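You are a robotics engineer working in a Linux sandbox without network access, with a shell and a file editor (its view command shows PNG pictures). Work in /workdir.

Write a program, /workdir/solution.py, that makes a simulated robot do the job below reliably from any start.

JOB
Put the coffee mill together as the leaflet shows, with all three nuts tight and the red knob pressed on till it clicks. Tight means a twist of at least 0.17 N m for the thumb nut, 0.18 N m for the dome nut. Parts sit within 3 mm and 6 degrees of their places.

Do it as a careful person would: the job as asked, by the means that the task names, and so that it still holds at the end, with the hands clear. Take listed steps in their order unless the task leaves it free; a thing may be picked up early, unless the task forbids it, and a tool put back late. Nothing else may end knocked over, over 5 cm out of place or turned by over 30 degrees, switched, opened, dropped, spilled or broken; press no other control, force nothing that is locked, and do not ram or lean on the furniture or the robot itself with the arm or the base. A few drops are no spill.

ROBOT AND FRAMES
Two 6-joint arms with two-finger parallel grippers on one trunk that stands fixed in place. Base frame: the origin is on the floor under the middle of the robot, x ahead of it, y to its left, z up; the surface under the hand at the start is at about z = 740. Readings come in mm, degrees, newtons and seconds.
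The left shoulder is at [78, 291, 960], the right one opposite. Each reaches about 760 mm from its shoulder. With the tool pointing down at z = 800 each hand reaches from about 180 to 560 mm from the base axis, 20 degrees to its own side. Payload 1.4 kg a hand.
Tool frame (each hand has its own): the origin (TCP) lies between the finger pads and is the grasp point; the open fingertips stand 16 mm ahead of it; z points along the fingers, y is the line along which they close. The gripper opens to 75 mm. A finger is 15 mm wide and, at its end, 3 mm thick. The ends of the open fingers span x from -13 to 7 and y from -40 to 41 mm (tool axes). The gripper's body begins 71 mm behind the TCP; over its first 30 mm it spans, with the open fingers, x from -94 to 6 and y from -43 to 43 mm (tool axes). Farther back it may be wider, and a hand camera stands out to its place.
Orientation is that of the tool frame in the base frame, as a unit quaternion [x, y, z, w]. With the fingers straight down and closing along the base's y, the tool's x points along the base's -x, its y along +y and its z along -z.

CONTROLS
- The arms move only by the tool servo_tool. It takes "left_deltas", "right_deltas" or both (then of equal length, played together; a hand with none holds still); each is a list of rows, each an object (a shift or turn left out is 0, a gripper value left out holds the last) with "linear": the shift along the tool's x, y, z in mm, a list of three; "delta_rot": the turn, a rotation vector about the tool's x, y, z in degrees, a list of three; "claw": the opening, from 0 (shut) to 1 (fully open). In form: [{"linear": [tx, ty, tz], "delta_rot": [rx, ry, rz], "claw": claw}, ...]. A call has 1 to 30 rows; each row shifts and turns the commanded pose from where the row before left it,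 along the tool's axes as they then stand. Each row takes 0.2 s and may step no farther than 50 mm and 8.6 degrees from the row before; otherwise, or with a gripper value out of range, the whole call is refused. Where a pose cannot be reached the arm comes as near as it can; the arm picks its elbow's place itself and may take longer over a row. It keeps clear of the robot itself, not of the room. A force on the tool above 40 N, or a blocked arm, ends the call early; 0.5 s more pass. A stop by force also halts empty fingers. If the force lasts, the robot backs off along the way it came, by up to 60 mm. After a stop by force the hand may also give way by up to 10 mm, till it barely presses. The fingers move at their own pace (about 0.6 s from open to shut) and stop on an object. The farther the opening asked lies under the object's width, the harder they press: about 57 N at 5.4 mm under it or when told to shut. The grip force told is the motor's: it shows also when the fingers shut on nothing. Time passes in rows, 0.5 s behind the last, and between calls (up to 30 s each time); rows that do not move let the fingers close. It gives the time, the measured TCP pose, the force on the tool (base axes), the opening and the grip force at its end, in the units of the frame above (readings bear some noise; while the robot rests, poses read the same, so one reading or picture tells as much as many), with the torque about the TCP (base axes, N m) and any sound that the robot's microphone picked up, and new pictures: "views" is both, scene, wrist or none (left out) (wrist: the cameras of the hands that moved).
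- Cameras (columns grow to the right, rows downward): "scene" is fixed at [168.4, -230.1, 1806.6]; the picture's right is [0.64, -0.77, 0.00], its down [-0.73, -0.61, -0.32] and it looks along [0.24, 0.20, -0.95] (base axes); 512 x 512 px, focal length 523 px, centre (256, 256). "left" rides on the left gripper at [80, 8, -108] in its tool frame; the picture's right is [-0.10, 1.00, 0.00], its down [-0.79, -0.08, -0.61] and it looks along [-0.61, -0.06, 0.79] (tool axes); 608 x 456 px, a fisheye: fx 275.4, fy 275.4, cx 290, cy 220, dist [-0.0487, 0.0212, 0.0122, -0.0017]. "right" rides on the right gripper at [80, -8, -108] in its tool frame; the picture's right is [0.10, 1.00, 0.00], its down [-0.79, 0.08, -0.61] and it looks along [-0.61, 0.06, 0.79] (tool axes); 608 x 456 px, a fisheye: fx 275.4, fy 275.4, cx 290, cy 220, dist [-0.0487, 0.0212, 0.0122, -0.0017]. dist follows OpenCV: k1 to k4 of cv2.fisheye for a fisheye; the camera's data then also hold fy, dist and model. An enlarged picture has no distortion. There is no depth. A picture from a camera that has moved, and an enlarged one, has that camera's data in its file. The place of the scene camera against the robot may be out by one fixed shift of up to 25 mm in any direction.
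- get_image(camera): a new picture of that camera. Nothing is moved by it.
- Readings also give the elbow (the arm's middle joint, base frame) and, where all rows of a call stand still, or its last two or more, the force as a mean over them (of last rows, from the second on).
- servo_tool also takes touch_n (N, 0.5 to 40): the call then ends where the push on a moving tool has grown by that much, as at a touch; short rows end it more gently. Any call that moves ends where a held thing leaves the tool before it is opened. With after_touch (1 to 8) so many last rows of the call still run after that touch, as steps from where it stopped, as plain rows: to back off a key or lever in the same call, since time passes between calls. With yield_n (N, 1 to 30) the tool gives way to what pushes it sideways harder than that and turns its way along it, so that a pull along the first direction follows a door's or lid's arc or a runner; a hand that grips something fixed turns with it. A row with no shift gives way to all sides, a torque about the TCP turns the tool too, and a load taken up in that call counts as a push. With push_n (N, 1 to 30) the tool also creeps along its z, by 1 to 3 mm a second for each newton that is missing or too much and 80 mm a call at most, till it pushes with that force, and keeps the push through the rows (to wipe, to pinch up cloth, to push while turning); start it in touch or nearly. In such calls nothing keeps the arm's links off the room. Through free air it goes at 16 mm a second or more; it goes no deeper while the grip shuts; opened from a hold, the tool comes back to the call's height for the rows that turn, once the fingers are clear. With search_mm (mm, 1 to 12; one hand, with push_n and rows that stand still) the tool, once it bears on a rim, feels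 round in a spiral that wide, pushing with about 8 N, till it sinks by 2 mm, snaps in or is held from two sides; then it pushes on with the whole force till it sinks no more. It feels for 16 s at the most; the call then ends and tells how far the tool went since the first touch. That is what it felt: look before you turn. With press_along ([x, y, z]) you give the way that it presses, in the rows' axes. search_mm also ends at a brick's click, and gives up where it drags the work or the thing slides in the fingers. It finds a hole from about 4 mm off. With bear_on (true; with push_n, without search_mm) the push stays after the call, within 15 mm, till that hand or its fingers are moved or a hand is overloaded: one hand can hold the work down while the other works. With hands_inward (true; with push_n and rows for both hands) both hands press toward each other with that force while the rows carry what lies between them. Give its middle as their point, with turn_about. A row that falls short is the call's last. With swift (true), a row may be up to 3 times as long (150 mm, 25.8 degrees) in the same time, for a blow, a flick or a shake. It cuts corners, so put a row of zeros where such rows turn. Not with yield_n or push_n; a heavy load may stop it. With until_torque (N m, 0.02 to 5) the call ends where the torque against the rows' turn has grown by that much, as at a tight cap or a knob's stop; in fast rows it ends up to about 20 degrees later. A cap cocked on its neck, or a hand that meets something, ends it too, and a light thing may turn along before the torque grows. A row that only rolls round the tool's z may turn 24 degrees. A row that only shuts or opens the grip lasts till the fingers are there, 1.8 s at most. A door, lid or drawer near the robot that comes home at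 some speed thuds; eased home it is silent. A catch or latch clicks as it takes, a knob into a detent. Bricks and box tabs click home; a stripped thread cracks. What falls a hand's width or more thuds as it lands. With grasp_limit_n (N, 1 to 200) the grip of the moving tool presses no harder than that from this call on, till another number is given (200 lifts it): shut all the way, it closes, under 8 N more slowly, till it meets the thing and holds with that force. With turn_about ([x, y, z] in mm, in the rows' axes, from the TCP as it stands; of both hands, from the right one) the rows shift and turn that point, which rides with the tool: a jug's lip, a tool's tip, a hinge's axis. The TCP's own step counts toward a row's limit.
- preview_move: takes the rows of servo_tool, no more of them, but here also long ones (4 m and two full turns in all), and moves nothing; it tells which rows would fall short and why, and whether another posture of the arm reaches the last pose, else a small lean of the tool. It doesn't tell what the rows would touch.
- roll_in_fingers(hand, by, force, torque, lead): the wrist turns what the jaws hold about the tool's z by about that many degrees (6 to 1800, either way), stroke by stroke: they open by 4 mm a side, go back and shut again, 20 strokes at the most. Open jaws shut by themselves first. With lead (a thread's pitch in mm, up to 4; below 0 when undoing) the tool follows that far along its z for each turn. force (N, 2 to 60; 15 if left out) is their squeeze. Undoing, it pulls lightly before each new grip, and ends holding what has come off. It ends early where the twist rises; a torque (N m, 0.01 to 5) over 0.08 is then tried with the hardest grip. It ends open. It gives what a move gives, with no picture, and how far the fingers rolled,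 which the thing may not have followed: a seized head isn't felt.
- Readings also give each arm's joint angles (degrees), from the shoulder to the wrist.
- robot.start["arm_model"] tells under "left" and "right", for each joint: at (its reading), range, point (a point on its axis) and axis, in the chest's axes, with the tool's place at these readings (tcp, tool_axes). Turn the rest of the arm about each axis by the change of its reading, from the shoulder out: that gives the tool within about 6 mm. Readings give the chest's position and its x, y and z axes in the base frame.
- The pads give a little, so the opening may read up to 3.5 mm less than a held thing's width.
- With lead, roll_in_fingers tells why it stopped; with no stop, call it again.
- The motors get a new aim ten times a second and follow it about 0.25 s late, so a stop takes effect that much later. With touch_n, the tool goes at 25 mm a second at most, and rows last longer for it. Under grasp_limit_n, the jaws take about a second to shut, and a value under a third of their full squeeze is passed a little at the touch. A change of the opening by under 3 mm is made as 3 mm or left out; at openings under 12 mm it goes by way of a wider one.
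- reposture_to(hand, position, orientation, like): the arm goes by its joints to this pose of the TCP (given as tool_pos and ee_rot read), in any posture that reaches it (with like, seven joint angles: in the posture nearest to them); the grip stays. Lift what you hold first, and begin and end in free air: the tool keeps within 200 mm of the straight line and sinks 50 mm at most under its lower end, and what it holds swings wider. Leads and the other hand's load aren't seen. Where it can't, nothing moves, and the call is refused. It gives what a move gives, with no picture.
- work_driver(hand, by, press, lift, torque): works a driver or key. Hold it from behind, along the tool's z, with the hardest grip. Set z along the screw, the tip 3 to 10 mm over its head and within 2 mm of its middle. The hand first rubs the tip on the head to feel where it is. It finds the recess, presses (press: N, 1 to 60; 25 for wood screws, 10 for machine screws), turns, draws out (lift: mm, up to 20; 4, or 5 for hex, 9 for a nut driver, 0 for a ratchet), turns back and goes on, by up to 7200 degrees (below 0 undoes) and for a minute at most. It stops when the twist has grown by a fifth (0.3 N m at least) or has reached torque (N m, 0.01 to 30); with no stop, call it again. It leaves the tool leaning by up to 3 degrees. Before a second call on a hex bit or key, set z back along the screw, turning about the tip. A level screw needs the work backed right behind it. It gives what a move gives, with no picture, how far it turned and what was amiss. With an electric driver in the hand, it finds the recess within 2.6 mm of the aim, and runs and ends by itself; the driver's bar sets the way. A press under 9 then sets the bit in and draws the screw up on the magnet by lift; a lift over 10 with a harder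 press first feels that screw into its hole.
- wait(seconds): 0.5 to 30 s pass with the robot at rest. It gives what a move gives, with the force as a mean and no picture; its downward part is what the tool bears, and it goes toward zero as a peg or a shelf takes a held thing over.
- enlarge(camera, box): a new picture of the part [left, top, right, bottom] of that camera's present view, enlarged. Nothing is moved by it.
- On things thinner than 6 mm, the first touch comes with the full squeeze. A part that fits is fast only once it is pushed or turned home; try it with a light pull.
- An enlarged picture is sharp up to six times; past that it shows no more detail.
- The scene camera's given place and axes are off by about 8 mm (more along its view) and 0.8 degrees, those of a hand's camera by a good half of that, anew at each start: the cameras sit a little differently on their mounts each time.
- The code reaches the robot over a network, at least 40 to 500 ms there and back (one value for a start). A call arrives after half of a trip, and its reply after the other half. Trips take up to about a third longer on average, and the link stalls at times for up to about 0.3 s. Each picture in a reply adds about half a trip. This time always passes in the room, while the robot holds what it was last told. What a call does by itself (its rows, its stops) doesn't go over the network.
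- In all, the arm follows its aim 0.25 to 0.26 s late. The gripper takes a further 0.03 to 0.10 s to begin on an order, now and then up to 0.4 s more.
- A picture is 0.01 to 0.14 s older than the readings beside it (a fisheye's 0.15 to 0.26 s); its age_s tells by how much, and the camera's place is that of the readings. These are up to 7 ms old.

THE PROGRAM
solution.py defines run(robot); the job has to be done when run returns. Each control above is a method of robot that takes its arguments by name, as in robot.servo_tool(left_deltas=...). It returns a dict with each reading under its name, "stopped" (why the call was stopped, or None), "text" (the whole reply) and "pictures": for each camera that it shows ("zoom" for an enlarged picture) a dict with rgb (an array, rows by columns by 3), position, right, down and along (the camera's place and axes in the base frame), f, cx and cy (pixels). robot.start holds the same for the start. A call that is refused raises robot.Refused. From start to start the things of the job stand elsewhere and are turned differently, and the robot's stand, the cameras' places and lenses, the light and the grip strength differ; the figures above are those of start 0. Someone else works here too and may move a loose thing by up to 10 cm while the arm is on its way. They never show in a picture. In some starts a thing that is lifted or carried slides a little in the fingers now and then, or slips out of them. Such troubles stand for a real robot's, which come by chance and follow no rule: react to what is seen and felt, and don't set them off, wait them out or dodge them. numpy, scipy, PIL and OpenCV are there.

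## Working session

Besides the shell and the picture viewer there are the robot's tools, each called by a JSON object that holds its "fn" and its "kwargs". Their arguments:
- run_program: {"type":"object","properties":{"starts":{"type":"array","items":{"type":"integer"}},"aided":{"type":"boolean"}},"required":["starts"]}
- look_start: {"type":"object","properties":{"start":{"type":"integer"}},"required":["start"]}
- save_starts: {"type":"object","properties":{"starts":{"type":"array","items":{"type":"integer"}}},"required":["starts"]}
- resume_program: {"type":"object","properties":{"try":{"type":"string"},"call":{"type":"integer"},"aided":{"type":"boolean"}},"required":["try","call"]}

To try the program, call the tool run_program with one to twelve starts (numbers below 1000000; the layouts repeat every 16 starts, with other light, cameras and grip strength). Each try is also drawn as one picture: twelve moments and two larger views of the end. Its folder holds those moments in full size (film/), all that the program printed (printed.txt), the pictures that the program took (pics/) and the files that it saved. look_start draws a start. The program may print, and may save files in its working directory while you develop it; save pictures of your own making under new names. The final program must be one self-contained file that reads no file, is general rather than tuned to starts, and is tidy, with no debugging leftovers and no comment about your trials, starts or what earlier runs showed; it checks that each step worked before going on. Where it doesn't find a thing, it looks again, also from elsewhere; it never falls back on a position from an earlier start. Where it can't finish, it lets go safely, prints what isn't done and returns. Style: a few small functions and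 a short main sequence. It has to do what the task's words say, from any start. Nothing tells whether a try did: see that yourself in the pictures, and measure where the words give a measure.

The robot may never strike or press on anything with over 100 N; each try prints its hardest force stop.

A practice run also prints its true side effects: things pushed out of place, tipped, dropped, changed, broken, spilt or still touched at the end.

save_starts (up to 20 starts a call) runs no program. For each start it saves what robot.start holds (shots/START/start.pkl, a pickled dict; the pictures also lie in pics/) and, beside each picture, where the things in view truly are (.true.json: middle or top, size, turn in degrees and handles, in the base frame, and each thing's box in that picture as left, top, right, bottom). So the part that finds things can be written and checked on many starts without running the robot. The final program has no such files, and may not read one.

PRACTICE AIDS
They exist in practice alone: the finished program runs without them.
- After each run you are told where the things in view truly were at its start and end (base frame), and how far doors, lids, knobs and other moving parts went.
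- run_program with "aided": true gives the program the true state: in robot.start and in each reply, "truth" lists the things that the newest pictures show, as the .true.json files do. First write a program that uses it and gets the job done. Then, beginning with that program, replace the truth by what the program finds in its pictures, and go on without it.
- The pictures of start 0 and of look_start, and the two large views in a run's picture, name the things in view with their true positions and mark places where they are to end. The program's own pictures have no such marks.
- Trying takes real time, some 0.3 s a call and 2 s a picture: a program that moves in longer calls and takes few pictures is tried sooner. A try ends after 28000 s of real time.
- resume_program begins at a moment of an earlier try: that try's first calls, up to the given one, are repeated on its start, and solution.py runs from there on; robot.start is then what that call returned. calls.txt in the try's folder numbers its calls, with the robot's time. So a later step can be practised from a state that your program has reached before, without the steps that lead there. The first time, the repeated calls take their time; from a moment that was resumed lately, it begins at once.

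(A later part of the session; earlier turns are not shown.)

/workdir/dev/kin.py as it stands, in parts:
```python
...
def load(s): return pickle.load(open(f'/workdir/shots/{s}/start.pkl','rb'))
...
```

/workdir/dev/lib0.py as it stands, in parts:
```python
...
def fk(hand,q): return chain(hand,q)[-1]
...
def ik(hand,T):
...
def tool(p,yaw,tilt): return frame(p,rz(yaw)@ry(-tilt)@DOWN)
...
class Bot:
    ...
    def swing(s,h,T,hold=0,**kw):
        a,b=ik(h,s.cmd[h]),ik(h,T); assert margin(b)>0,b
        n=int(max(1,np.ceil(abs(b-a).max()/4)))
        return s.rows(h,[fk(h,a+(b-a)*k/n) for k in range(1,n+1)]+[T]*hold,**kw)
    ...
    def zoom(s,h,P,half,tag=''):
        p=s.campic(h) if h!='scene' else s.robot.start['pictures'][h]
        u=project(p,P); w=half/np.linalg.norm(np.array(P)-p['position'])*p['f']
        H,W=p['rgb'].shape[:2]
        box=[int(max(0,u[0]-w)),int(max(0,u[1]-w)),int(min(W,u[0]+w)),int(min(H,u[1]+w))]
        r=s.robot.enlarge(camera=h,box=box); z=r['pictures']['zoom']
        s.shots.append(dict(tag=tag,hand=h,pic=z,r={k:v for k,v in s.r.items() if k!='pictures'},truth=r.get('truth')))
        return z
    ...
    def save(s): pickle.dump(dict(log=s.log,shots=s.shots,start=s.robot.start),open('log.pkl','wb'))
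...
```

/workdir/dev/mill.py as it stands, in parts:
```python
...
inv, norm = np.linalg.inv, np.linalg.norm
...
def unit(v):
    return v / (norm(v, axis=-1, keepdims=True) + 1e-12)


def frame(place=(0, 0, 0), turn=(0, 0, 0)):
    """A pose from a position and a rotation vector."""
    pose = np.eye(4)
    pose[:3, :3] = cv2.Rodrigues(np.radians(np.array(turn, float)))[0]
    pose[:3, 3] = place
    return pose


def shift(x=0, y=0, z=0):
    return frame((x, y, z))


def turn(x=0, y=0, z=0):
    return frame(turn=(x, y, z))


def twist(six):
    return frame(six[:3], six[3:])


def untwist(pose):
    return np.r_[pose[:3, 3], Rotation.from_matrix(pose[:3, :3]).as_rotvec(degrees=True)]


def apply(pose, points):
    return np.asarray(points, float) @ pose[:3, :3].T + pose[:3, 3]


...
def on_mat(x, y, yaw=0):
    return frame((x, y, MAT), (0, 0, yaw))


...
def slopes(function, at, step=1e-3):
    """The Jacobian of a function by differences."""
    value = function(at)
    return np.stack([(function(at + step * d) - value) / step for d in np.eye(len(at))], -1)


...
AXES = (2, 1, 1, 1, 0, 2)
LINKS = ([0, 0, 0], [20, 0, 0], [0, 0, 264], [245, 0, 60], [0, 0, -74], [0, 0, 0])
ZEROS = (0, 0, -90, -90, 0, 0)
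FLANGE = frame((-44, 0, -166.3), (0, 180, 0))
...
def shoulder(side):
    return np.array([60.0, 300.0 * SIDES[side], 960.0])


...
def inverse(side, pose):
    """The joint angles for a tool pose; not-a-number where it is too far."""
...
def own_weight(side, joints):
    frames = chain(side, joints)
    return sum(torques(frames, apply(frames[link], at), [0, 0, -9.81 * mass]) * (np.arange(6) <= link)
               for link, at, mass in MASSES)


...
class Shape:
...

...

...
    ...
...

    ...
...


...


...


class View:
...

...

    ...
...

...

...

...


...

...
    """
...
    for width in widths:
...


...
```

```bash
cd /workdir
cd src; cat > b_vision.py <<'E'
# ---------------------------------------------------------------- shapes and pictures

class Shape:
    """A body as convex solids, with the edges that show on it and points on its skin."""

    def __init__(self, step=1.5):
        self.step, self.solids, self.cones = step, [], []
        self.points, self.ways, self.skin = np.zeros((3, 0, 3))

    def solid(self, corners):
        corners = np.array(corners, float)
        hull = ConvexHull(corners)
        self.solids.append(np.unique(hull.equations.round(5), axis=0))
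        shares = np.array([(i, j, 12 - i - j) for i in range(13) for j in range(13 - i)]) / 12
        skin = np.vstack([corners, (shares @ corners[hull.simplices]).reshape(-1, 3)])
        self.skin = np.r_[self.skin, skin[np.unique(np.round(skin / 7), axis=0, return_index=True)[1]]]
        return self

    def edge(self, points, ways):
        self.points, self.ways = np.r_[self.points, points], np.r_[self.ways, ways]
        return self

    def marks(self, length):
        count = int(length / self.step) + 1
        return (np.arange(count)[:, None] + 0.5) / count

    def line(self, *corners):
        for a, b in zip(np.array(corners[:-1], float), np.array(corners[1:], float)):
            shares = self.marks(norm(b - a))
            self.edge(a + shares * (b - a), 0 * shares + unit(b - a))
        return self

    def ring(self, radius, z, x=0, arc=(0, 360)):
        first, span = np.radians([arc[0], arc[1] - arc[0]])
        a = first + span * self.marks(max(radius, 2 * self.step) * span)
        return self.edge(np.c_[x + radius * np.cos(a), radius * np.sin(a), z + 0 * a],
                         np.c_[-np.sin(a), np.cos(a), 0 * a])

    def square(self, xs, ys, z):
        return self.line(*[(xs[i], ys[j], z) for i, j in ((0, 0), (1, 0), (1, 1), (0, 1), (0, 0))])

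    def block(self, xs, ys, zs):
        return self.solid([(x, y, z) for x in xs for y in ys for z in zs])

    def box(self, xs, ys, zs):
        for x, y in ((x, y) for x in xs for y in ys):
            self.line((x, y, zs[0]), (x, y, zs[1]))
        return self.block(xs, ys, zs).square(xs, ys, zs[0]).square(xs, ys, zs[1])

    def turned(self, *profile, x=0, outline=True):
        """A round solid from (radius, z) pairs."""
        for (r0, z0), (r1, z1) in zip(profile, profile[1:] if outline else ()):
            self.cones.append((np.array([x, 0., z0]), np.array([x, 0., z1]), r0, r1))
        return self.solid([(x + r * np.cos(a), r * np.sin(a), z)
                           for r, z in profile for a in np.radians(range(0, 360, 15))])

    def add(self, other, pose=np.eye(4)):
        self.solids += other.placed(pose)
        self.cones += [(apply(pose, a), apply(pose, b), *radii) for a, b, *radii in other.cones]
        self.skin = np.r_[self.skin, apply(pose, other.skin)]
        return self.edge(apply(pose, other.points), other.ways @ pose[:3, :3].T)

    def placed(self, pose):
        back = inv(pose)
        return [planes @ back for planes in self.solids]

    def middle(self):
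        return (self.skin.min(0) + self.skin.max(0)) / 2

    def radius(self):
        return norm(self.skin - self.middle(), axis=1).max()

    def outline(self, eye):
        """The edges and the silhouette lines of the round solids, as seen from eye."""
        points, ways = [self.points], [self.ways]
        for a, b, r0, r1 in self.cones:
            axis, shares = unit(b - a), self.marks(norm(b - a))
            height = (eye - a) @ axis
            out = eye - a - height * axis
            cosine = (r0 + (r1 - r0) * height / norm(b - a)) / norm(out)
            for sine in np.sqrt(1 - cosine ** 2) * np.array([1, -1]) if abs(cosine) < 1 else ():
                side = cosine * unit(out) + sine * np.cross(axis, unit(out))
                low, high = a + r0 * side, b + r1 * side
                points.append(low + shares * (high - low))
                ways.append(0 * shares + unit(high - low))
        return np.vstack(points), np.vstack(ways)


def hidden(points, eye, solids):
    """Which points lie behind one of the solids."""
    behind = np.zeros(len(points), bool)
    for planes in solids:
        rate = (eye - points) @ planes[:, :3].T
        share = (-0.06 - points @ planes[:, :3].T - planes[:, 3]) / np.where(abs(rate) < 1e-9, 1e-9, rate)
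        behind |= np.where(rate < 0, share, 0).max(1).clip(0) < np.where(rate >= 0, share, 1).min(1)
    return behind


def gap(points, solids):
    """Roughly the least distance from the points to the solids; below 0 inside."""
    return min([(points @ planes[:, :3].T + planes[:, 3]).max(1).min(initial=999) for planes in solids] + [999])


class View:
    """A picture with its camera's pose and the solids that stand in its way."""

    def __init__(self, picture, camera, screens=()):
        self.rgb, self.camera, self.screens = picture["rgb"], camera, list(screens)
        self.f, self.dist = picture["f"], picture.get("dist")
        self.centre = np.array([picture["cx"], picture["cy"]]) - 0.5
        self.image = cv2.GaussianBlur(np.log(self.rgb.astype(np.float32) + 20), (0, 0), 1.0)
        self.grains = {}

    def bend(self, angle):
        return 1 + angle ** 2 * np.polyval(self.dist[::-1], angle ** 2)

    def project(self, points):
        local = apply(inv(self.camera), points)
        if self.dist is None:
            return local[..., :2] / local[..., 2:].clip(1e-3) * self.f + self.centre
        angle = np.arctan2(norm(local[..., :2], axis=-1, keepdims=True), local[..., 2:])
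        return unit(local[..., :2]) * angle * self.bend(angle) * self.f + self.centre

    def ray(self, pixels):
        flat = (np.asarray(pixels, float) - self.centre) / self.f
        size = norm(flat, axis=-1, keepdims=True)
        angle = np.arctan(size)
        for _ in range(0 if self.dist is None else 8):
            angle = size / self.bend(angle)
        return np.concatenate([unit(flat) * np.sin(angle), np.cos(angle)], -1) @ self.camera[:3, :3].T

    def inside(self, pixels, border=4):
        return ((pixels > border) & (pixels < np.array(self.rgb.shape[1::-1]) - border - 1)).all(-1)

    def edges(self, shape, pose, others=()):
        """The visible edge points of a shape, their pixels and their normals in the picture."""
        eye = self.camera[:3, 3]
        points, ways = shape.outline(apply(inv(pose), eye))
        places = apply(pose, points)
        pixels = self.project(places)
        runs = self.project(apply(pose, points + 0.1 * ways)) - pixels
        keep = np.flatnonzero(self.inside(pixels) & (norm(runs, axis=1) * norm(places - eye, axis=1) > 0.02 * self.f))
        keep = keep[~hidden(places[keep], eye, [*shape.placed(pose), *others, *self.screens])]
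        return points[keep], pixels[keep], unit(runs[keep]) @ [[0, 1], [-1, 0]]

    def match(self, pixels, normals, width):
        """How far along each normal the picture's nearest edge lies, and how clear it is."""
        reach = int(2 * width) + 3
        steps, profile = np.arange(-reach, reach + 1), 0
        for aside in (-2, 0, 2):
            spots = (pixels + aside * normals @ [[0, 1], [-1, 0]])[:, None] + steps[:, None] * normals[:, None]
            profile = profile + cv2.remap(self.image, spots.astype(np.float32), None, cv2.INTER_CUBIC,
                                          borderMode=cv2.BORDER_REPLICATE) / 3
        slope = norm(profile[:, 2:] - profile[:, :-2], axis=2) / 2
        a, b, c, steps = slope[:, :-2], slope[:, 1:-1], slope[:, 2:], steps[2:-2]
        peaks = (b >= a) & (b > c)
        best = (peaks * b.clip(0, 0.1) ** 0.7 * np.exp(-0.5 * (steps / width) ** 2)).argmax(1)
        a, b, c, peak = (table[np.arange(len(best)), best] for table in (a, b, c, peaks))
        return steps[best] + peak * 0.5 * (a - c) / np.minimum(a - 2 * b + c, -1e-6), peak * ((b - 0.008) / 0.03).clip(0, 1)

    def grain(self, scale):
        """The directions of the picture's edges at a coarser scale, as doubled angles."""
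        if scale not in self.grains:
            small = cv2.resize(self.image, None, fx=1 / scale, fy=1 / scale, interpolation=cv2.INTER_AREA)
            gx, gy = cv2.Sobel(small, -1, 1, 0) / 8, cv2.Sobel(small, -1, 0, 1) / 8
            xx, yy, xy = (gx * gx).sum(2), (gy * gy).sum(2), (gx * gy).sum(2)
            self.grains[scale] = cv2.GaussianBlur(np.dstack([xx - yy, 2 * xy]) / (xx + yy + 9e-4)[..., None], (0, 0), 0.8)
        return self.grains[scale]

    def sweep(self, shape, pose, reach, scale=3, others=()):
        """Slides the outline over the picture by up to reach mm; gives the best score and pose."""
        middle = apply(pose, shape.middle())
        sight = middle - self.camera[:3, 3]
        _, pixels, normals = self.edges(shape, pose, others)
        cells = int(self.f * reach / norm(sight) / scale) + 1
        size = 2 * cells + 1
        grain, votes = np.pad(self.grain(scale), ((cells, cells + 1),) * 2 + ((0, 0),)), np.zeros((size, size))
        for (x, y), (nx, ny) in zip(((pixels + 0.5) / scale).astype(int), normals.astype(np.float32)):
            votes += grain[y:y + size, x:x + size] @ np.array([nx * nx - ny * ny, 2 * nx * ny])
        slide = (np.array(np.unravel_index(votes.argmax(), votes.shape))[::-1] - cells) * scale
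        moved = frame(self.ray(self.project(middle) + slide) * norm(sight) - sight) @ pose
        return votes.max() / max(len(pixels), 30), moved


def fit(views, shape, pose, spread, widths=(6, 4, 3, 2, 1.5, 1.5), others=(), prior=None):
    """Draws a shape's edges onto those of the pictures.

    spread: how far the pose may lie from the prior, about the shape's middle and in its axes.
    Gives the pose, the share of edges that were found and the information matrix.
    """
    middle = frame(shape.middle())
    prior, holds = pose if prior is None else prior, np.diag(1 / np.square(spread))
    for width in widths:
        rows, misses, weights = [], [], []
        for view in views:
            points, pixels, normals = view.edges(shape, pose, others)
            if len(points):
                miss, weight = view.match(pixels, normals, width)
                points = points - middle[:3, 3]
                rows.append(slopes(lambda x: (view.project(apply(pose @ middle @ twist(x), points)) * normals).sum(1),
                                   np.zeros(6), 0.01))
                misses.append(miss)
                weights.append(weight)
        if not rows:
            return pose, 0.0, holds
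        rows, miss, weight = np.vstack(rows), np.concatenate(misses), np.concatenate(weights)
        away, step = untwist(inv(prior @ middle) @ pose @ middle), np.zeros(6)
        for _ in range(6):
            trust = weight / (1 + ((miss - rows @ step) / (0.5 * width)) ** 2) ** 2 / (4 + width ** 2)
            information = rows.T @ (rows * trust[:, None]) + holds
            step = np.linalg.solve(information, rows.T @ (trust * miss) - holds @ away)
        pose = pose @ middle @ twist(step) @ inv(middle)
    found = weight * np.exp(-0.5 * ((miss - rows @ step) / 1.5) ** 2)
    return pose, found.sum() / max(len(found), 15), information


def seek(view, shape, guesses, reach, spread, others=(), tries=1):
    """Sweeps each guess over the picture and fits the most promising ones."""
    swept = sorted((view.sweep(shape, guess, reach, others=others) for guess in guesses), key=lambda s: -s[0])
    return max((fit([view], shape, pose, spread, (8, 6, 4, 3, 2, 1.5, 1.5), others) for _, pose in swept[:tries]),
               key=lambda result: result[1])
E
cat > c_parts.py <<'E'
# ---------------------------------------------------------------- the parts (origin: middle of the foot)

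TOP = 98.0


def case_shape():
    """The drawer's opening faces -y."""
    case = Shape(4).block((-70, 70), (-70, 70), (0, 10)).square((-69.3, 69.3), (-69.3, 69.3), 10)
    case.box((-61.3, 61.3), (-61.3, 61.3), (10.2, 86.9)).box((-66, 66), (-66, 66), (86.9, TOP))
    case.line((-43.7, -61.3, 10.2), (-43.7, -61.3, 52.5), (43.7, -61.3, 52.5), (43.7, -61.3, 10.2))
    half = Shape(2).ring(39.3, TOP, arc=(0, 180)).ring(21.5, TOP, arc=(18, 162))
    half.line((22, -5.4, TOP), (26.5, -5.4, TOP), (26.5, 5.4, TOP), (22, 5.4, TOP))
    half.add(Shape(2).turned((2.4, TOP), (2.4, 111)), shift(47.37, 47.37))
    return case.add(half).add(half, turn(z=180))


def drawer_shape():
    """The origin lies on the back of the front panel; the box runs along +y."""
    drawer = Shape(3).box((-48, 48), (-7.6, 0), (0, 46)).block((-43.1, 43.1), (0, 103), (0, 40))
    for z in (0, 40):
        drawer.line((-43.1, 0, z), (-43.1, 99, z)).line((43.1, 0, z), (43.1, 99, z)).line((-38, 105.4, z), (38, 105.4, z))
    drawer.line((-38.1, 0, 40), (-38.1, 100.3, 40), (38.1, 100.3, 40), (38.1, 0, 40))
    pull = Shape().turned((5, 0), (5, 9)).turned((9, 10.2), (9, 18.3)).ring(9, 10.2).ring(8, 19.3)
    return drawer.add(pull, frame((0, -7.6, 25), (90, 0, 0)))


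def spindle_shape():
    spindle = Shape().turned((4, 0), (4, 10), outline=False).turned((15.3, 10.3), (15.3, 14.3), (7.3, 33))
    spindle.ring(15.3, 10.3).ring(7.3, 33).turned((5, 33), (5, 92.7)).ring(5, 92.7)
    return spindle.box((-3.4, 3.4), (-3.4, 3.4), (92.7, 103.7)).turned((3, 103.7), (3, 111.5), (2, 113)).ring(2, 113)


def ring_shape():
    ring = Shape(1).turned((20.5, 0.5), (20.5, 21.5)).ring(20.5, 0.3).ring(20.3, 22).ring(17.2, 22)
    return ring.box((20, 25.4), (-4.1, 4.1), (0, 9)).box((-25.4, -20), (-4.1, 4.1), (0, 9))


def hopper_shape():
    hopper = Shape(2).turned((24.8, 0), (24.8, 16.4)).turned((24.8, 16.4), (32.6, 34.7), (32.6, 42))
    hopper.ring(24.8, 3).ring(32.6, 46).ring(30, 46).ring(10.9, 42).ring(8, 42)
    ear = Shape(2).block((23, 60), (-8.9, 8.9), (0, 3)).turned((11.8, 0), (11.8, 3), x=67, outline=False).ring(3.4, 3, 67)
    for z in (0, 3):
        ear.ring(11.8, z, 67, (-125, 125)).line((24, 8.9, z), (58, 8.9, z)).line((24, -8.9, z), (58, -8.9, z))
    return hopper.add(ear).add(ear, turn(z=180))


def crank_shape():
    crank = Shape().turned((10.8, 0), (10.8, 10.7)).ring(10.8, 0).ring(10.8, 10.7).square((-3.64, 3.64), (-3.64, 3.64), 10.7)
    crank.turned((9.85, 0), (9.85, 8), x=82).ring(9.85, 0, 82).ring(9.85, 8, 82)
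    crank.turned((3, 8), (3, 24), x=82).ring(2, 25.5, 82).block((8, 74), (-5.8, 5.8), (0, 6.8))
    for y, z in ((y, z) for y in (-5.8, 5.8) for z in (0, 6.8)):
        crank.line((10, y, z), (72, y, z))
    return crank


def hand_shape(width):
    """The gripper in its tool frame; only the fingers have edges."""
    finger = Shape().solid([(x, width / 2 + y, z) for z, back, thick in ((16, -6, 2.5), (-7, -26, 7), (-30, -46, 15.5))
                            for x in (6.5, back) for y in (0, thick)])
    finger.solid([(x, width / 2 + y, z) for z, back, thick in ((-30, -46, 15.5), (-43, -62, 20), (-57, -95, 24))
                  for x in (6.5, back) for y in (0, thick)])
    for line in (((6.5, 2.8, 14.5), (6.5, 7.28, -10.44), (6.5, 15.41, -30)), ((-8.88, 0, 14), (-37.42, 1.22, -20)),
                 ((6.5, 0.6, 16), (6.5, 1.8, 16))):
        finger.line(*(np.array(line) + (0, width / 2, 0)))
    hand = Shape().add(finger).add(finger, np.diag([1., -1, 1, 1])).block((-95, 6.5), (-45, 45), (-100, -57))
    return hand.block((-120, 0), (-45, 45), (-200, -100))


CAMERA_BODY = Shape().block((65, 103), (-28, 28), (-137, -100)).block((0, 65), (-15, 15), (-127, -112))
SHAPES = {
    "case": case_shape(), "drawer": drawer_shape(), "spindle": spindle_shape(), "ring burr": ring_shape(),
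    "hopper": hopper_shape(), "crank": crank_shape(),
    "thumb nut": Shape(1).turned((6.9, 0), (6.9, 4.2)).turned((12, 4.2), (12, 13))
    .ring(6.9, 0).ring(12, 4.2).ring(11.5, 14).ring(2.8, 14),
    "bush": Shape(1).turned((7, 0), (7, 8.5)).turned((10, 8.5), (10, 27)).ring(7, 0).ring(10, 8.5).ring(10, 27).ring(5.2, 27),
    "lid": Shape().turned((33, 0), (33, 2), (14.6, 5.2), outline=False).turned((14.6, 5.2), (14.6, 13.5))
    .ring(33, 0).ring(33, 2).ring(14.6, 5.2).ring(14.6, 13.5).ring(10.75, 14),
    "collar": Shape(1).turned((16.4, 0.7), (16.4, 8.3)).ring(16.4, 0.7).ring(15.6, 9).ring(5.3, 9),
    "dome nut": Shape(1).turned((12.5, 0), (12.5, 9)).turned((11.5, 9), (10.5, 13), (7.5, 16), (3, 17.5))
    .ring(12.5, 0).ring(12.5, 9),
    "knob": Shape(1).turned((10, 0), (10, 18)).turned((10, 18), (13.3, 22), (14, 28), (11, 33), (5, 36))
    .ring(10, 0).ring(10, 18).ring(3, 0).ring(14, 28),
}
E
cd ../dev; cat > build.py <<'E'
import glob,sys
src='\n\n'.join(open(f).read().rstrip('\n')+'\n' for f in sorted(glob.glob('/workdir/src/*.py')))
open('/workdir/dev/mill.py','w').write(src)
if len(sys.argv)>1: open('/workdir/solution.py','w').write(src)
E
python build.py; cat > t.py <<'E'
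import time; t=time.time()
from mill import *
import pickle, lib0
np.set_printoptions(precision=2,suppress=True,linewidth=200)
print(time.time()-t,{k:(len(s.points),len(s.skin)) for k,s in SHAPES.items()}); t=time.time(); h=hand_shape(75); print(time.time()-t,len(h.skin))
from scipy.optimize import least_squares
F=pickle.load(open('casefits2.pkl','rb')); S=SHAPES['case']; out={}
for s in F:
    L=pickle.load(open(f'../runs/006_start{s}/log.pkl','rb')); cm={r['clock']:c for hh,c,r in L['log']}
    for sh,(M,qual,T) in zip(L['shots'],F[s]):
        p=sh['pic']; h=sh['hand']; C=np.eye(4); C[:3]=np.array([p['right'],p['down'],p['along'],p['position']]).T; C=twist(untwist(C))
        Tt=lib0.pose(sh['r'],h); v=View(p,C,hand_shape(75).placed(Tt) if 0 else ())
        M,q,H=fit([v],S,M@shift(z=1.8),[20,20,20,5,5,5],(3,2,1.5,1.5))
        j=inverse(h,Tt); out.setdefault((s,h),[]).append(dict(q=j,off=inverse(h,cm[sh['r']['clock']])-j,M=inv(C)@M,H=H,qual=q,T=T,X=inv(Tt)@C))
pickle.dump(out,open('cal.pkl','wb'))
for k,D in out.items(): print(k,np.mean([d['qual'] for d in D]),np.mean([untwist(d['X']) for d in D],0),np.sqrt(np.diag(inv(D[3]['H']))))
E
python t.py
```

```text
0.7879116535186768 {'case': (1000, 1548), 'drawer': (562, 830), 'spindle': (202, 171), 'ring burr': (566, 130), 'hopper': (611, 474), 'crank': (377, 134), 'thumb nut': (211, 60), 'bush': (203, 52), 'lid': (448, 176), 'collar': (237, 50), 'dome nut': (158, 76), 'knob': (233, 92)}
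0.003899097442626953 2084
(0, 'left') 0.8741111972885982 [  79.73    8.72 -108.14  -28.42  -31.32   91.71] [0.32 0.13 0.42 0.13 0.19 0.11]
(0, 'right') 0.8943700451140203 [  79.97   -8.12 -108.64  -30.59  -27.67   81.09] [0.37 0.13 0.26 0.13 0.13 0.13]
(1, 'left') 0.8815208263307728 [  79.25    7.27 -107.92  -28.46  -31.41   91.75] [0.08 0.11 0.24 0.13 0.09 0.07]
(1, 'right') 0.899362035140459 [  79.22   -7.51 -107.94  -30.55  -27.73   81.08] [0.28 0.16 0.3  0.13 0.14 0.12]
(8, 'left') 0.8609865732000899 [  79.99    7.09 -108.29  -28.44  -31.33   91.75] [0.12 0.42 0.35 0.15 0.14 0.14]
(8, 'right') 0.8545062960548048 [  79.23   -7.87 -107.98  -30.58  -27.69   81.1 ] [0.34 0.31 0.29 0.12 0.14 0.13]
```

```bash
cat > /workdir/solution.py <<'E'
import sys; sys.path.insert(0,'/workdir/dev')
from lib0 import *
def run(robot):
    b=Bot(robot); h='right'; out=[]
    b.swing('left',fk('left',[40,-20,100,80,0,0]))
    P=[481,15,810]; T=tool(P,37,35)@frame([0,0,-160]); b.swing(h,T); q0=ik(h,T)
    c=q0.copy()
    for js,amp in (([0],1.0),([1,2,3],2.2),([4,5],1.6)):
      for a in list(np.linspace(1,-1,11))+list(np.linspace(-.8,1,10))+[0]:
        n=q0.copy(); n[js]+=a*amp*np.array([1,-1,1])[:len(js)]
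        b.rows(h,[fk(h,c+(n-c)*k/2) for k in(1,2,2,2,2,2)]); c=n
        b.zoom(h,P,110,str(js))
    b.save()
E
```

```text
(no output)
```

{"fn": "run_program", "kwargs": {"starts": [0]}}

```text
start 0: the program ran to its end; ended at 134 s after 134 calls; force stops 0; side effects: none; picture: runs/012_start0/film.png
truly, at the start (base frame, mm): mill case middle [481.0, 15.0, 796.0], turned -86.0 degrees; grounds drawer middle [298.0, 193.0, 763.0], turned -95.0 degrees; burr spindle middle [571.0, -260.0, 797.0], turned 163.0 degrees; ring burr middle [537.0, 178.0, 751.0], turned 45.0 degrees; copper hopper middle [438.0, 191.0, 763.0], turned -91.0 degrees; bearing bush middle [335.0, 89.0, 754.0], turned 27.0 degrees; hopper lid middle [579.0, 283.0, 747.0], turned -160.0 degrees; notched collar middle [433.0, -254.0, 744.0], turned 5.0 degrees; mill crank middle [297.0, -73.0, 753.0], turned -125.0 degrees; thumb nut middle [298.0, -164.0, 747.0], turned -45.0 degrees; thumb nut middle [371.0, -33.0, 747.0], turned 15.0 degrees; dome nut middle [448.0, -181.0, 749.0], turned -124.0 degrees; crank knob middle [369.0, -235.0, 753.0], turned 91.0 degrees; seal stand middle [379.0, -760.0, 749.0], turned 90.0 degrees; dark bar middle [302.0, 485.0, 748.0], turned -90.0 degrees; dark bar middle [252.0, 485.0, 748.0], turned -90.0 degrees
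truly, at the end (base frame, mm): mill case middle [481.0, 15.0, 796.0], turned -86.0 degrees; grounds drawer middle [298.0, 193.0, 763.0], turned -95.0 degrees; burr spindle middle [571.0, -260.0, 797.0], turned 163.0 degrees; ring burr middle [537.0, 178.0, 751.0], turned 45.0 degrees; copper hopper middle [438.0, 191.0, 763.0], turned -91.0 degrees; bearing bush middle [335.0, 89.0, 754.0], turned 27.0 degrees; hopper lid middle [579.0, 283.0, 747.0], turned -160.0 degrees; notched collar middle [433.0, -254.0, 744.0], turned 5.0 degrees; mill crank middle [297.0, -73.0, 753.0], turned -125.0 degrees; thumb nut middle [298.0, -164.0, 747.0], turned -45.0 degrees; thumb nut middle [371.0, -33.0, 747.0], turned 15.0 degrees; dome nut middle [448.0, -181.0, 749.0], turned -124.0 degrees; crank knob middle [369.0, -235.0, 753.0], turned 91.0 degrees; spindle rest middle [535.0, -128.0, 750.0], turned 90.0 degrees; coffee mill leaflet middle [690.0, -2.0, 873.0], turned -88.0 degrees; dark bar middle [252.0, 485.0, 748.0], turned -90.0 degrees
```

```bash
cd /workdir/dev; cat > t.py <<'E'
from mill import *
import pickle, lib0,glob
np.set_printoptions(precision=2,suppress=True,linewidth=200)
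L=pickle.load(open(sorted(glob.glob('../runs/*'))[-1]+'/log.pkl','rb')); S=SHAPES['case']; cm={r['clock']:c for hh,c,r in L['log']}; h='right'
X=twist([80,-8,-108,-30.59,-27.68,81.09]); M=None
for i,sh in enumerate(L['shots']):
    Tt=lib0.pose(sh['r'],h); v=View(sh['pic'],Tt@X)
    M,q,H=seek(v,S,[on_mat(481,15,-86) if M is None else M],45,[20,20,20,5,5,5])
    true=inv(inv(v.camera)@M)   # camera in case
    if i==0: W=M
    qt=inverse(h,W@true@inv(X)); qr=inverse(h,Tt); qc=inverse(h,cm[sh['r']['clock']])
    if i==0: q0=qr
    js=eval(sh['tag']); print(js,round(q,2),'cmd-read',(qc-qr)[js],'read',(qr-q0)[js],'true-read',(qt-qr)[js])
E
python t.py
```

```text
[0] 0.86 cmd-read [0.4] read [0.] true-read [0.]
[0] 0.86 cmd-read [0.2] read [-0.01] true-read [0.04]
[0] 0.86 cmd-read [0.2] read [-0.21] true-read [0.25]
[0] 0.86 cmd-read [0.08] read [-0.29] true-read [0.31]
[0] 0.86 cmd-read [-0.14] read [-0.27] true-read [0.29]
[0] 0.86 cmd-read [-0.17] read [-0.44] true-read [0.39]
[0] 0.86 cmd-read [-0.1] read [-0.7] true-read [0.35]
[0] 0.86 cmd-read [-0.22] read [-0.78] true-read [0.32]
[0] 0.85 cmd-read [-0.32] read [-0.89] true-read [0.34]
[0] 0.85 cmd-read [-0.17] read [-1.23] true-read [0.37]
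[0] 0.85 cmd-read [-0.04] read [-1.57] true-read [0.38]
[0] 0.85 cmd-read [0.11] read [-1.52] true-read [0.31]
[0] 0.85 cmd-read [0.18] read [-1.38] true-read [0.17]
[0] 0.85 cmd-read [0.27] read [-1.27] true-read [0.07]
[0] 0.85 cmd-read [0.4] read [-1.2] true-read [0.01]
[0] 0.85 cmd-read [0.46] read [-1.07] true-read [0.02]
[0] 0.85 cmd-read [0.48] read [-0.88] true-read [0.02]
[0] 0.85 cmd-read [0.49] read [-0.7] true-read [-0.01]
[0] 0.86 cmd-read [0.47] read [-0.48] true-read [0.02]
[0] 0.86 cmd-read [0.47] read [-0.28] true-read [0.03]
[0] 0.86 cmd-read [0.34] read [0.06] true-read [-0.01]
[0] 0.86 cmd-read [-0.33] read [-0.27] true-read [0.3]
[1, 2, 3] 0.85 cmd-read [ 0.88 -1.04  0.81] read [ 2.1  -0.21  0.49] true-read [-0.08  0.11 -0.04]
[1, 2, 3] 0.85 cmd-read [ 0.34 -0.4   0.18] read [ 2.2  -0.41  0.68] true-read [-0.18  0.33 -0.28]
[1, 2, 3] 0.85 cmd-read [-0.11  0.11 -0.31] read [ 2.21 -0.48  0.73] true-read [-0.19  0.35 -0.31]
[1, 2, 3] 0.85 cmd-read [-0.48  0.43 -0.6 ] read [ 2.14 -0.36  0.57] true-read [-0.11  0.22 -0.16]
[1, 2, 3] 0.85 cmd-read [-0.92  0.93 -1.11] read [ 2.14 -0.42  0.65] true-read [-0.11  0.26 -0.22]
[1, 2, 3] 0.85 cmd-read [-1.21  1.1  -1.04] read [ 1.99 -0.15  0.14] true-read [0.04 0.   0.05]
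[1, 2, 3] 0.85 cmd-read [-1.75  1.68 -1.43] read [ 2.09 -0.28  0.08] true-read [-0.1   0.24 -0.17]
[1, 2, 3] 0.85 cmd-read [-1.68  1.28 -1.  ] read [ 1.58  0.55 -0.79] true-read [-0.09  0.24 -0.18]
[1, 2, 3] 0.85 cmd-read [-1.96  1.63 -1.39] read [ 1.42  0.64 -0.83] true-read [-0.04  0.14 -0.09]
[1, 2, 3] 0.85 cmd-read [-1.7   1.42 -1.24] read [ 0.72  1.29 -1.42] true-read [0.03 0.02 0.05]
[1, 2, 3] 0.85 cmd-read [-1.66  1.14 -0.96] read [ 0.24  2.01 -2.14] true-read [-0.01  0.13 -0.1 ]
[1, 2, 3] 0.85 cmd-read [-1.22  0.67 -0.5 ] read [ 0.24  2.04 -2.16] true-read [0.01 0.04 0.03]
[1, 2, 3] 0.84 cmd-read [-0.78  0.24 -0.06] read [ 0.24  2.04 -2.16] true-read [-0.05  0.16 -0.11]
[1, 2, 3] 0.85 cmd-read [-0.46  0.    0.15] read [ 0.36  1.83 -1.93] true-read [-0.16  0.33 -0.31]
[1, 2, 3] 0.85 cmd-read [ 0.07 -0.58  0.79] read [ 0.27  1.98 -2.13] true-read [-0.06  0.11 -0.05]
[1, 2, 3] 0.85 cmd-read [ 0.42 -0.89  0.93] read [ 0.36  1.84 -1.83] true-read [-0.14  0.21 -0.21]
[1, 2, 3] 0.85 cmd-read [ 0.91 -1.02  0.89] read [ 0.31  1.53 -1.35] true-read [-0.08  0.11 -0.13]
[1, 2, 3] 0.85 cmd-read [ 0.66 -0.72  0.75] read [ 1.    0.79 -0.77] true-read [-0.19  0.29 -0.22]
[1, 2, 3] 0.85 cmd-read [ 0.97 -1.08  0.97] read [ 1.13  0.71 -0.55] true-read [-0.18  0.28 -0.23]
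[1, 2, 3] 0.85 cmd-read [ 0.5  -0.65  0.59] read [ 2.04 -0.16  0.27] true-read [-0.18  0.24 -0.18]
[1, 2, 3] 0.85 cmd-read [ 0.91 -0.98  0.69] read [ 2.07 -0.27  0.61] true-read [-0.13  0.17 -0.12]
[1, 2, 3] 0.84 cmd-read [-1.18  0.83 -0.86] read [ 1.96  0.12 -0.04] true-read [-0.02  0.05  0.03]
[4, 5] 0.85 cmd-read [ 0.77 -0.31] read [ 0.27 -1.51] true-read [-0.17 -0.03]
[4, 5] 0.85 cmd-read [ 0.41 -0.06] read [ 0.31 -1.45] true-read [-0.25 -0.11]
[4, 5] 0.85 cmd-read [0.22 0.2 ] read [ 0.18 -1.39] true-read [-0.07 -0.17]
[4, 5] 0.86 cmd-read [-0.02  0.39] read [ 0.1  -1.26] true-read [ 0.01 -0.14]
[4, 5] 0.85 cmd-read [-0.32  0.44] read [ 0.08 -0.98] true-read [-0.01 -0.19]
[4, 5] 0.86 cmd-read [-0.6   0.75] read [ 0.04 -0.98] true-read [-0.04 -0.16]
[4, 5] 0.85 cmd-read [-0.67  0.64] read [-0.22 -0.55] true-read [ 0.04 -0.09]
[4, 5] 0.85 cmd-read [-0.43  0.74] read [-0.78 -0.33] true-read [-0.02 -0.08]
[4, 5] 0.85 cmd-read [-0.59  0.78] read [-0.93 -0.05] true-read [ 0.07 -0.12]
[4, 5] 0.85 cmd-read [-0.66  0.29] read [-1.19  0.76] true-read [ 0.08 -0.16]
[4, 5] 0.84 cmd-read [-0.95  0.41] read [-1.22  0.96] true-read [ 0.02 -0.15]
[4, 5] 0.84 cmd-read [-0.41  0.17] read [-1.43  0.89] true-read [ 0.13 -0.07]
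[4, 5] 0.84 cmd-read [-0.06 -0.05] read [-1.46  0.78] true-read [0.16 0.04]
[4, 5] 0.84 cmd-read [ 0.14 -0.41] read [-1.34  0.83] true-read [ 0.02 -0.02]
[4, 5] 0.83 cmd-read [ 0.29 -0.69] read [-1.17  0.79] true-read [-0.17 -0.08]
[4, 5] 0.84 cmd-read [ 0.53 -0.5 ] read [-1.09  0.28] true-read [-0.23  0.  ]
[4, 5] 0.84 cmd-read [ 0.57 -0.49] read [-0.81 -0.06] true-read [-0.17 -0.03]
[4, 5] 0.84 cmd-read [ 0.52 -0.74] read [-0.44 -0.13] true-read [-0.27  0.  ]
[4, 5] 0.85 cmd-read [ 0.62 -0.57] read [-0.22 -0.61] true-read [-0.2  -0.04]
[4, 5] 0.85 cmd-read [ 0.81 -0.66] read [-0.09 -0.84] true-read [-0.19  0.  ]
[4, 5] 0.86 cmd-read [ 0.47 -0.58] read [ 0.57 -1.24] true-read [-0.2  -0.07]
[4, 5] 0.85 cmd-read [-0.47  0.76] read [-0.09 -0.99] true-read [ 0.01 -0.16]
```

```bash
cd /workdir/dev; cat > t.py <<'E'
from mill import *
import a_dummy if False else None
E
cat > t.py <<'E'
from mill import *
import mill,pickle
from scipy.optimize import least_squares
np.set_printoptions(precision=2,suppress=True,linewidth=220)
C=pickle.load(open('cal.pkl','rb')); mid=frame(SHAPES['case'].middle())
def model(h,d,x,X,links):
    q=d['q']+x[:6]+x[6:12]*d['g']-x[12:18]*np.tanh(d['off']/.15)
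    T=frame(shoulder(h))@twist(x[18:24])
    for i,(link,axis,zero,a) in enumerate(zip(LINKS,AXES,ZEROS,q)):
        T=T@frame(np.array(link)+(x[30+3*i:33+3*i] if links else 0),np.eye(3)[axis]*(a+zero))
    return T@FLANGE@X@twist(x[24:30])
for links in (0,1):
  for (s,h),D in C.items():
    X=twist(np.mean([untwist(d['X']) for d in D],0)); D=[d for d in D if d['qual']>.75]
    for d in D: d['g']=own_weight(h,d['q'])
    sig=np.r_[[3]*6,[1]*6,[.3]*6,8,8,8,1.5,1.5,.1,4,4,4,.4,.4,.4,[3]*18]
    def f(x,prior=True):
        o=np.array([untwist(inv(d['T']@mid)@model(h,d,x,X,links)@d['M']@mid) for d in D])
        return np.r_[(o/[.5,.5,.5,.17,.17,.17]).ravel(),x/sig] if prior else o
    x=least_squares(f,np.zeros(48),loss='soft_l1',max_nfev=12).x; o=f(x,False)
    print(s,h,len(D),np.sqrt((o**2).mean(0)))
    print('   off',x[:6],'flex',x[6:12],'play',x[12:18],'\n   base',x[18:24],'cam',x[24:30],*(('\n   links',x[33:]) if links else ()))
E
python t.py
```

```text
0 left 22 [0.67 0.77 1.09 0.46 0.22 0.1 ]
   off [ 0.35 -1.17  0.19 -1.66 -1.84  1.53] flex [-0.    0.09  0.27 -0.28  1.54 -0.  ] play [ 0.18 -0.03  0.02  0.    0.09  0.03] 
   base [-0.94  0.39 -0.53  0.17 -0.63  0.05] cam [-0.27 -0.78 -1.2   0.29  0.47 -0.73]
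0 right 22 [0.68 0.67 0.32 0.21 0.15 0.1 ]
   off [-0.16 -0.52  1.81 -1.36  1.62 -0.38] flex [ 0.    0.08 -0.15  0.4   0.52 -0.  ] play [0.15 0.04 0.06 0.03 0.13 0.09] 
   base [ 0.15 -1.23 -2.45 -0.34 -1.04  0.  ] cam [ 1.98 -3.58 -0.45  0.06  0.14 -0.54]
1 left 21 [0.52 0.61 0.44 0.13 0.11 0.11]
   off [ 1.73 -0.42  2.97  1.38 -1.25 -0.44] flex [ 0.    0.12 -0.28  0.83  1.91  0.  ] play [0.14 0.08 0.02 0.02 0.06 0.02] 
   base [11.12 -1.3  -5.41  0.02 -1.72 -1.38] cam [ 0.36 -1.7   5.67  0.21 -0.29 -0.26]
1 right 22 [1.31 1.33 1.01 0.62 0.28 0.44]
   off [ 0.34 -0.36 -0.02 -0.92 -0.58 -1.3 ] flex [-0.    0.04  0.13 -0.32  0.43 -0.  ] play [ 0.15  0.1   0.05  0.06  0.05 -0.85] 
   base [-0.25 -0.1  -0.24 -0.26 -0.48  0.18] cam [ 0.27 -0.28 -0.24  0.09 -0.34  0.61]
8 left 20 [1.37 1.   0.58 0.12 0.21 0.1 ]
   off [ 0.3   1.41 -0.04  1.17 -0.02 -1.56] flex [-0.    0.02 -0.07  0.58  0.39  0.  ] play [0.18 0.05 0.02 0.01 0.2  0.09] 
   base [ 1.5  -1.81 -0.17 -0.13 -1.34 -0.06] cam [-0.18  0.35  0.94  0.32 -0.73  1.11]
8 right 22 [1.53 1.67 1.5  0.33 0.33 0.27]
   off [-1.33  1.55  0.67  0.4   2.19 -2.34] flex [ 0.    0.03  0.04  0.28 -0.44 -0.  ] play [ 0.21  0.13  0.14 -0.02  0.14  0.09] 
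   base [ 3.46 -1.86 -0.17  0.06 -1.15  0.06] cam [ 0.31  0.03  1.56  0.04 -0.11  1.23]
0 left 22 [0.36 0.4  0.58 0.17 0.15 0.06]
   off [ 0.6   0.3  -0.09 -1.87 -2.04  1.71] flex [0.   0.07 0.04 0.17 0.58 0.  ] play [0.21 0.13 0.07 0.03 0.08 0.05] 
   base [-1.56 -0.01 -0.28  0.36 -0.91 -0.  ] cam [ 0.13 -1.06 -2.87  0.15  0.32 -0.52] 
   links [-0.61 -0.06 -0.25  0.09 -0.06 -1.77 -1.69 -0.06 -0.82 -0.7  -0.06  0.26 -0.7   0.4   1.57]
0 right 22 [0.36 0.36 0.33 0.22 0.14 0.1 ]
   off [-0.22  0.19  0.8  -1.32  1.74 -0.54] flex [-0.    0.05 -0.1   0.4   0.53 -0.  ] play [0.15 0.04 0.05 0.02 0.11 0.07] 
   base [ 0.68 -0.14 -0.68 -0.38 -1.1   0.  ] cam [ 2.03 -1.54 -1.12  0.17  0.22 -0.77] 
   links [-1.14  0.11 -0.62 -0.13  0.11 -2.5  -1.74  0.11 -0.92 -0.6   0.11 -0.04 -0.6  -0.58 -0.05]
1 left 21 [1.08 0.74 0.59 0.18 0.2  0.11]
   off [ 1.02  0.55  0.54  0.46 -1.02 -0.78] flex [-0.    0.06  0.17  0.12 -0.62  0.  ] play [0.21 0.07 0.07 0.02 0.14 0.1 ] 
   base [ 1.96 -0.38 -0.46  0.12 -1.3  -0.07] cam [ 0.26  0.1   2.06  0.4  -0.68 -0.25] 
   links [ 0.83  0.04 -0.47  0.    0.04 -1.14  0.33  0.04  0.06  0.14  0.04 -0.71  0.14 -0.06 -1.56]
1 right 22 [1.26 1.31 0.96 0.53 0.25 0.42]
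   off [ 0.29 -0.3  -0.04 -0.85 -0.61 -1.25] flex [-0.    0.04  0.09 -0.3   0.41  0.  ] play [ 0.16  0.09  0.04  0.08  0.05 -0.81] 
   base [-0.22 -0.08 -0.21 -0.27 -0.47  0.16] cam [ 0.25 -0.24 -0.22  0.12 -0.33  0.62] 
   links [-0.17  0.17 -0.21 -0.06  0.17 -0.28 -0.16  0.17 -0.23 -0.22  0.17 -0.08 -0.22  0.12  0.02]
8 left 20 [1.34 0.9  0.55 0.11 0.19 0.09]
   off [ 0.46  0.88  0.1   1.17  0.04 -1.69] flex [ 0.    0.04 -0.03  0.54  0.56 -0.  ] play [0.19 0.06 0.03 0.02 0.2  0.09] 
   base [ 1.14 -1.23 -0.1  -0.13 -1.29 -0.1 ] cam [-0.07  0.34  0.61  0.3  -0.8   1.04] 
   links [ 0.45 -0.3  -0.1   0.17 -0.3  -0.35 -0.14 -0.3   0.21  0.02 -0.3  -0.13  0.02 -0.15 -0.27]
8 right 22 [1.13 1.4  1.27 0.32 0.29 0.22]
   off [-1.08  1.02  0.66  0.81  2.31 -2.55] flex [ 0.    0.05  0.04  0.35 -0.32 -0.  ] play [ 0.19  0.1   0.1  -0.    0.14  0.12] 
   base [ 2.37 -1.39 -0.09 -0.03 -1.2   0.09] cam [ 0.42  0.09  1.23  0.02 -0.22  1.21] 
   links [ 0.53 -0.23 -0.11  0.08 -0.23 -1.47 -0.08 -0.23  0.02  0.35 -0.23 -0.28  0.35  0.02 -0.92]
```

```bash
cd /workdir/dev; python - <<'E'
s=open('t.py').read()
s=s.replace("    x=least_squares(f,np.zeros(48),loss='soft_l1',max_nfev=12).x; o=f(x,False)","""    x=np.zeros(48)
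    for it in range(5):
        J=slopes(f,x); r=f(x); w=np.ones(len(r)) if it<2 else np.r_[1/np.sqrt(1+(r[:-48]/2)**2),np.ones(48)]
        x=x-np.linalg.lstsq(J*w[:,None],r*w,rcond=None)[0]
    o=f(x,False)""")
open('t.py','w').write(s)
E
python t.py
```

```text
0 left 22 [0.36 0.55 0.6  0.18 0.17 0.06]
   off [ 0.65 -0.78  0.97 -1.85 -2.08  2.22] flex [ 0.    0.1  -0.    0.12  0.61  0.  ] play [0.21 0.09 0.07 0.03 0.09 0.04] 
   base [-3.81  0.13 -4.2   0.41 -0.93  0.  ] cam [ 1.54 -0.68 -3.84  0.17 -0.04 -0.12]
0 right 22 [0.64 0.65 0.33 0.21 0.15 0.1 ]
   off [-0.13 -0.54  1.45 -1.08  1.63  0.04] flex [ 0.    0.08 -0.14  0.46  0.62  0.  ] play [0.15 0.04 0.05 0.02 0.13 0.09] 
   base [ 0.44 -1.57 -3.51 -0.34 -1.06 -0.  ] cam [ 3.06 -3.74 -0.18  0.03 -0.15 -0.19]
1 left 21 [0.37 0.55 0.43 0.13 0.09 0.09]
   off [ 0.48 -0.31  2.55  1.   -1.23 -0.53] flex [-0.    0.11 -0.17  0.62  1.06  0.  ] play [0.14 0.08 0.02 0.02 0.06 0.05] 
   base [ 9.75 -1.1  -4.74  0.1  -1.52  0.  ] cam [ 0.2  -0.9   4.78  0.3  -0.35 -0.26]
1 right 22 [1.2  0.96 0.37 0.14 0.15 0.19]
   off [ 0.68 -0.38  0.45 -0.89 -0.91 -3.11] flex [ 0.    0.05 -0.1   0.39  0.45  0.  ] play [ 0.05  0.03  0.01  0.07 -0.05  0.12] 
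   base [-1.92 -0.78 -5.61 -0.14 -0.84  0.  ] cam [-1.85 -2.13 -1.78 -0.06  0.13  0.23]
8 left 20 [0.54 0.48 0.52 0.15 0.15 0.08]
   off [ 0.49 -0.65  1.07  1.76  0.05 -3.04] flex [-0.    0.09 -0.11  0.37  1.04  0.  ] play [0.18 0.04 0.04 0.05 0.11 0.07] 
   base [ 5.13 -8.29 -8.46  0.02 -1.11  0.  ] cam [-1.92  4.86 -2.08  0.25 -0.09  0.05]
8 right 22 [0.46 0.62 0.84 0.21 0.22 0.09]
   off [-0.08 -0.23  1.83  1.25  2.58 -4.3 ] flex [-0.    0.09 -0.09  0.58  1.29 -0.  ] play [0.17 0.05 0.07 0.06 0.12 0.09] 
   base [13.36 -7.59 -4.34 -0.09 -1.34 -0.  ] cam [-0.51 -0.15  3.39 -0.01  0.08  0.17]
0 left 22 [0.33 0.31 0.35 0.15 0.14 0.06]
   off [ 0.63  0.89 -0.83 -1.7  -2.11  2.25] flex [ 0.    0.02  0.11 -0.06  0.45 -0.  ] play [0.2  0.09 0.06 0.02 0.09 0.05] 
   base [-1.9  -0.99 -1.98  0.51 -0.85  0.  ] cam [ 1.46 -0.22 -3.74  0.18 -0.02 -0.11] 
   links [-1.14 -0.   -0.27  0.37 -0.   -2.47 -2.8  -0.   -0.89 -0.71 -0.    2.18 -0.71  0.43  1.59]
0 right 22 [0.36 0.31 0.28 0.16 0.13 0.1 ]
   off [-0.17  0.46 -0.03 -1.06  1.68  0.07] flex [-0.    0.04 -0.01  0.26  0.42  0.  ] play [0.14 0.04 0.04 0.02 0.11 0.1 ] 
   base [ 1.86  0.02 -1.79 -0.42 -0.96 -0.  ] cam [ 3.04 -1.31 -1.48  0.11 -0.15 -0.2 ] 
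   links [-1.83  0.1  -0.26  0.11  0.1  -2.8  -2.33  0.1  -0.81 -0.26  0.1   0.47 -0.26 -0.33  0.21]
1 left 21 [0.39 0.42 0.13 0.12 0.1  0.09]
   off [ 0.51 -0.27  0.54  1.48 -1.18 -0.58] flex [ 0.    0.1   0.09  0.51  0.88 -0.  ] play [0.14 0.05 0.   0.03 0.07 0.05] 
   base [ 9.04 -2.14 -3.82  0.15 -1.41  0.  ] cam [ 0.6   0.78  2.93  0.31 -0.38 -0.3 ] 
   links [ 1.1   0.08 -0.57 -0.18  0.08 -2.78 -3.83  0.08 -0.72  0.44  0.08 -0.51  0.44 -0.15 -1.03]
1 right 22 [0.8  0.7  0.29 0.11 0.12 0.19]
   off [ 0.59  0.5  -0.67 -1.19 -1.02 -2.94] flex [-0.    0.03  0.09 -0.03  0.61 -0.  ] play [-0.    0.01 -0.02  0.03 -0.01  0.03] 
   base [ 1.15  4.35 -1.63 -0.1  -0.73  0.  ] cam [-2.05  0.78 -2.69 -0.07  0.15  0.24] 
   links [-3.43  0.12 -0.23  0.25  0.12 -3.82 -3.71  0.12 -1.03 -0.64  0.12  0.91 -0.64 -0.29  1.47]
8 left 20 [0.34 0.35 0.19 0.11 0.13 0.09]
   off [ 0.54  0.52 -0.61  1.53  0.06 -3.1 ] flex [-0.    0.05  0.07  0.28  0.94 -0.  ] play [0.19 0.07 0.02 0.02 0.12 0.07] 
   base [ 5.42 -8.37 -4.37  0.04 -1.04  0.  ] cam [-2.05  4.97 -1.41  0.26 -0.09  0.06] 
   links [-0.21 -0.05 -0.63  0.24 -0.05 -2.97 -3.07 -0.05 -0.25 -0.5  -0.05  1.12 -0.5   0.08  2.34]
8 right 22 [0.43 0.36 0.38 0.21 0.18 0.09]
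   off [-0.16  0.5  -0.86  1.82  2.61 -4.25] flex [0.   0.06 0.17 0.41 1.11 0.  ] play [0.16 0.07 0.03 0.03 0.11 0.09] 
   base [12.51 -5.13 -4.55 -0.24 -1.18 -0.  ] cam [-1.1   1.97  2.17  0.06  0.13  0.22] 
   links [ 0.64 -0.3  -0.68  0.29 -0.3  -3.8  -5.16 -0.3  -0.64 -0.1  -0.3   0.96 -0.1   0.96 -0.29]
```

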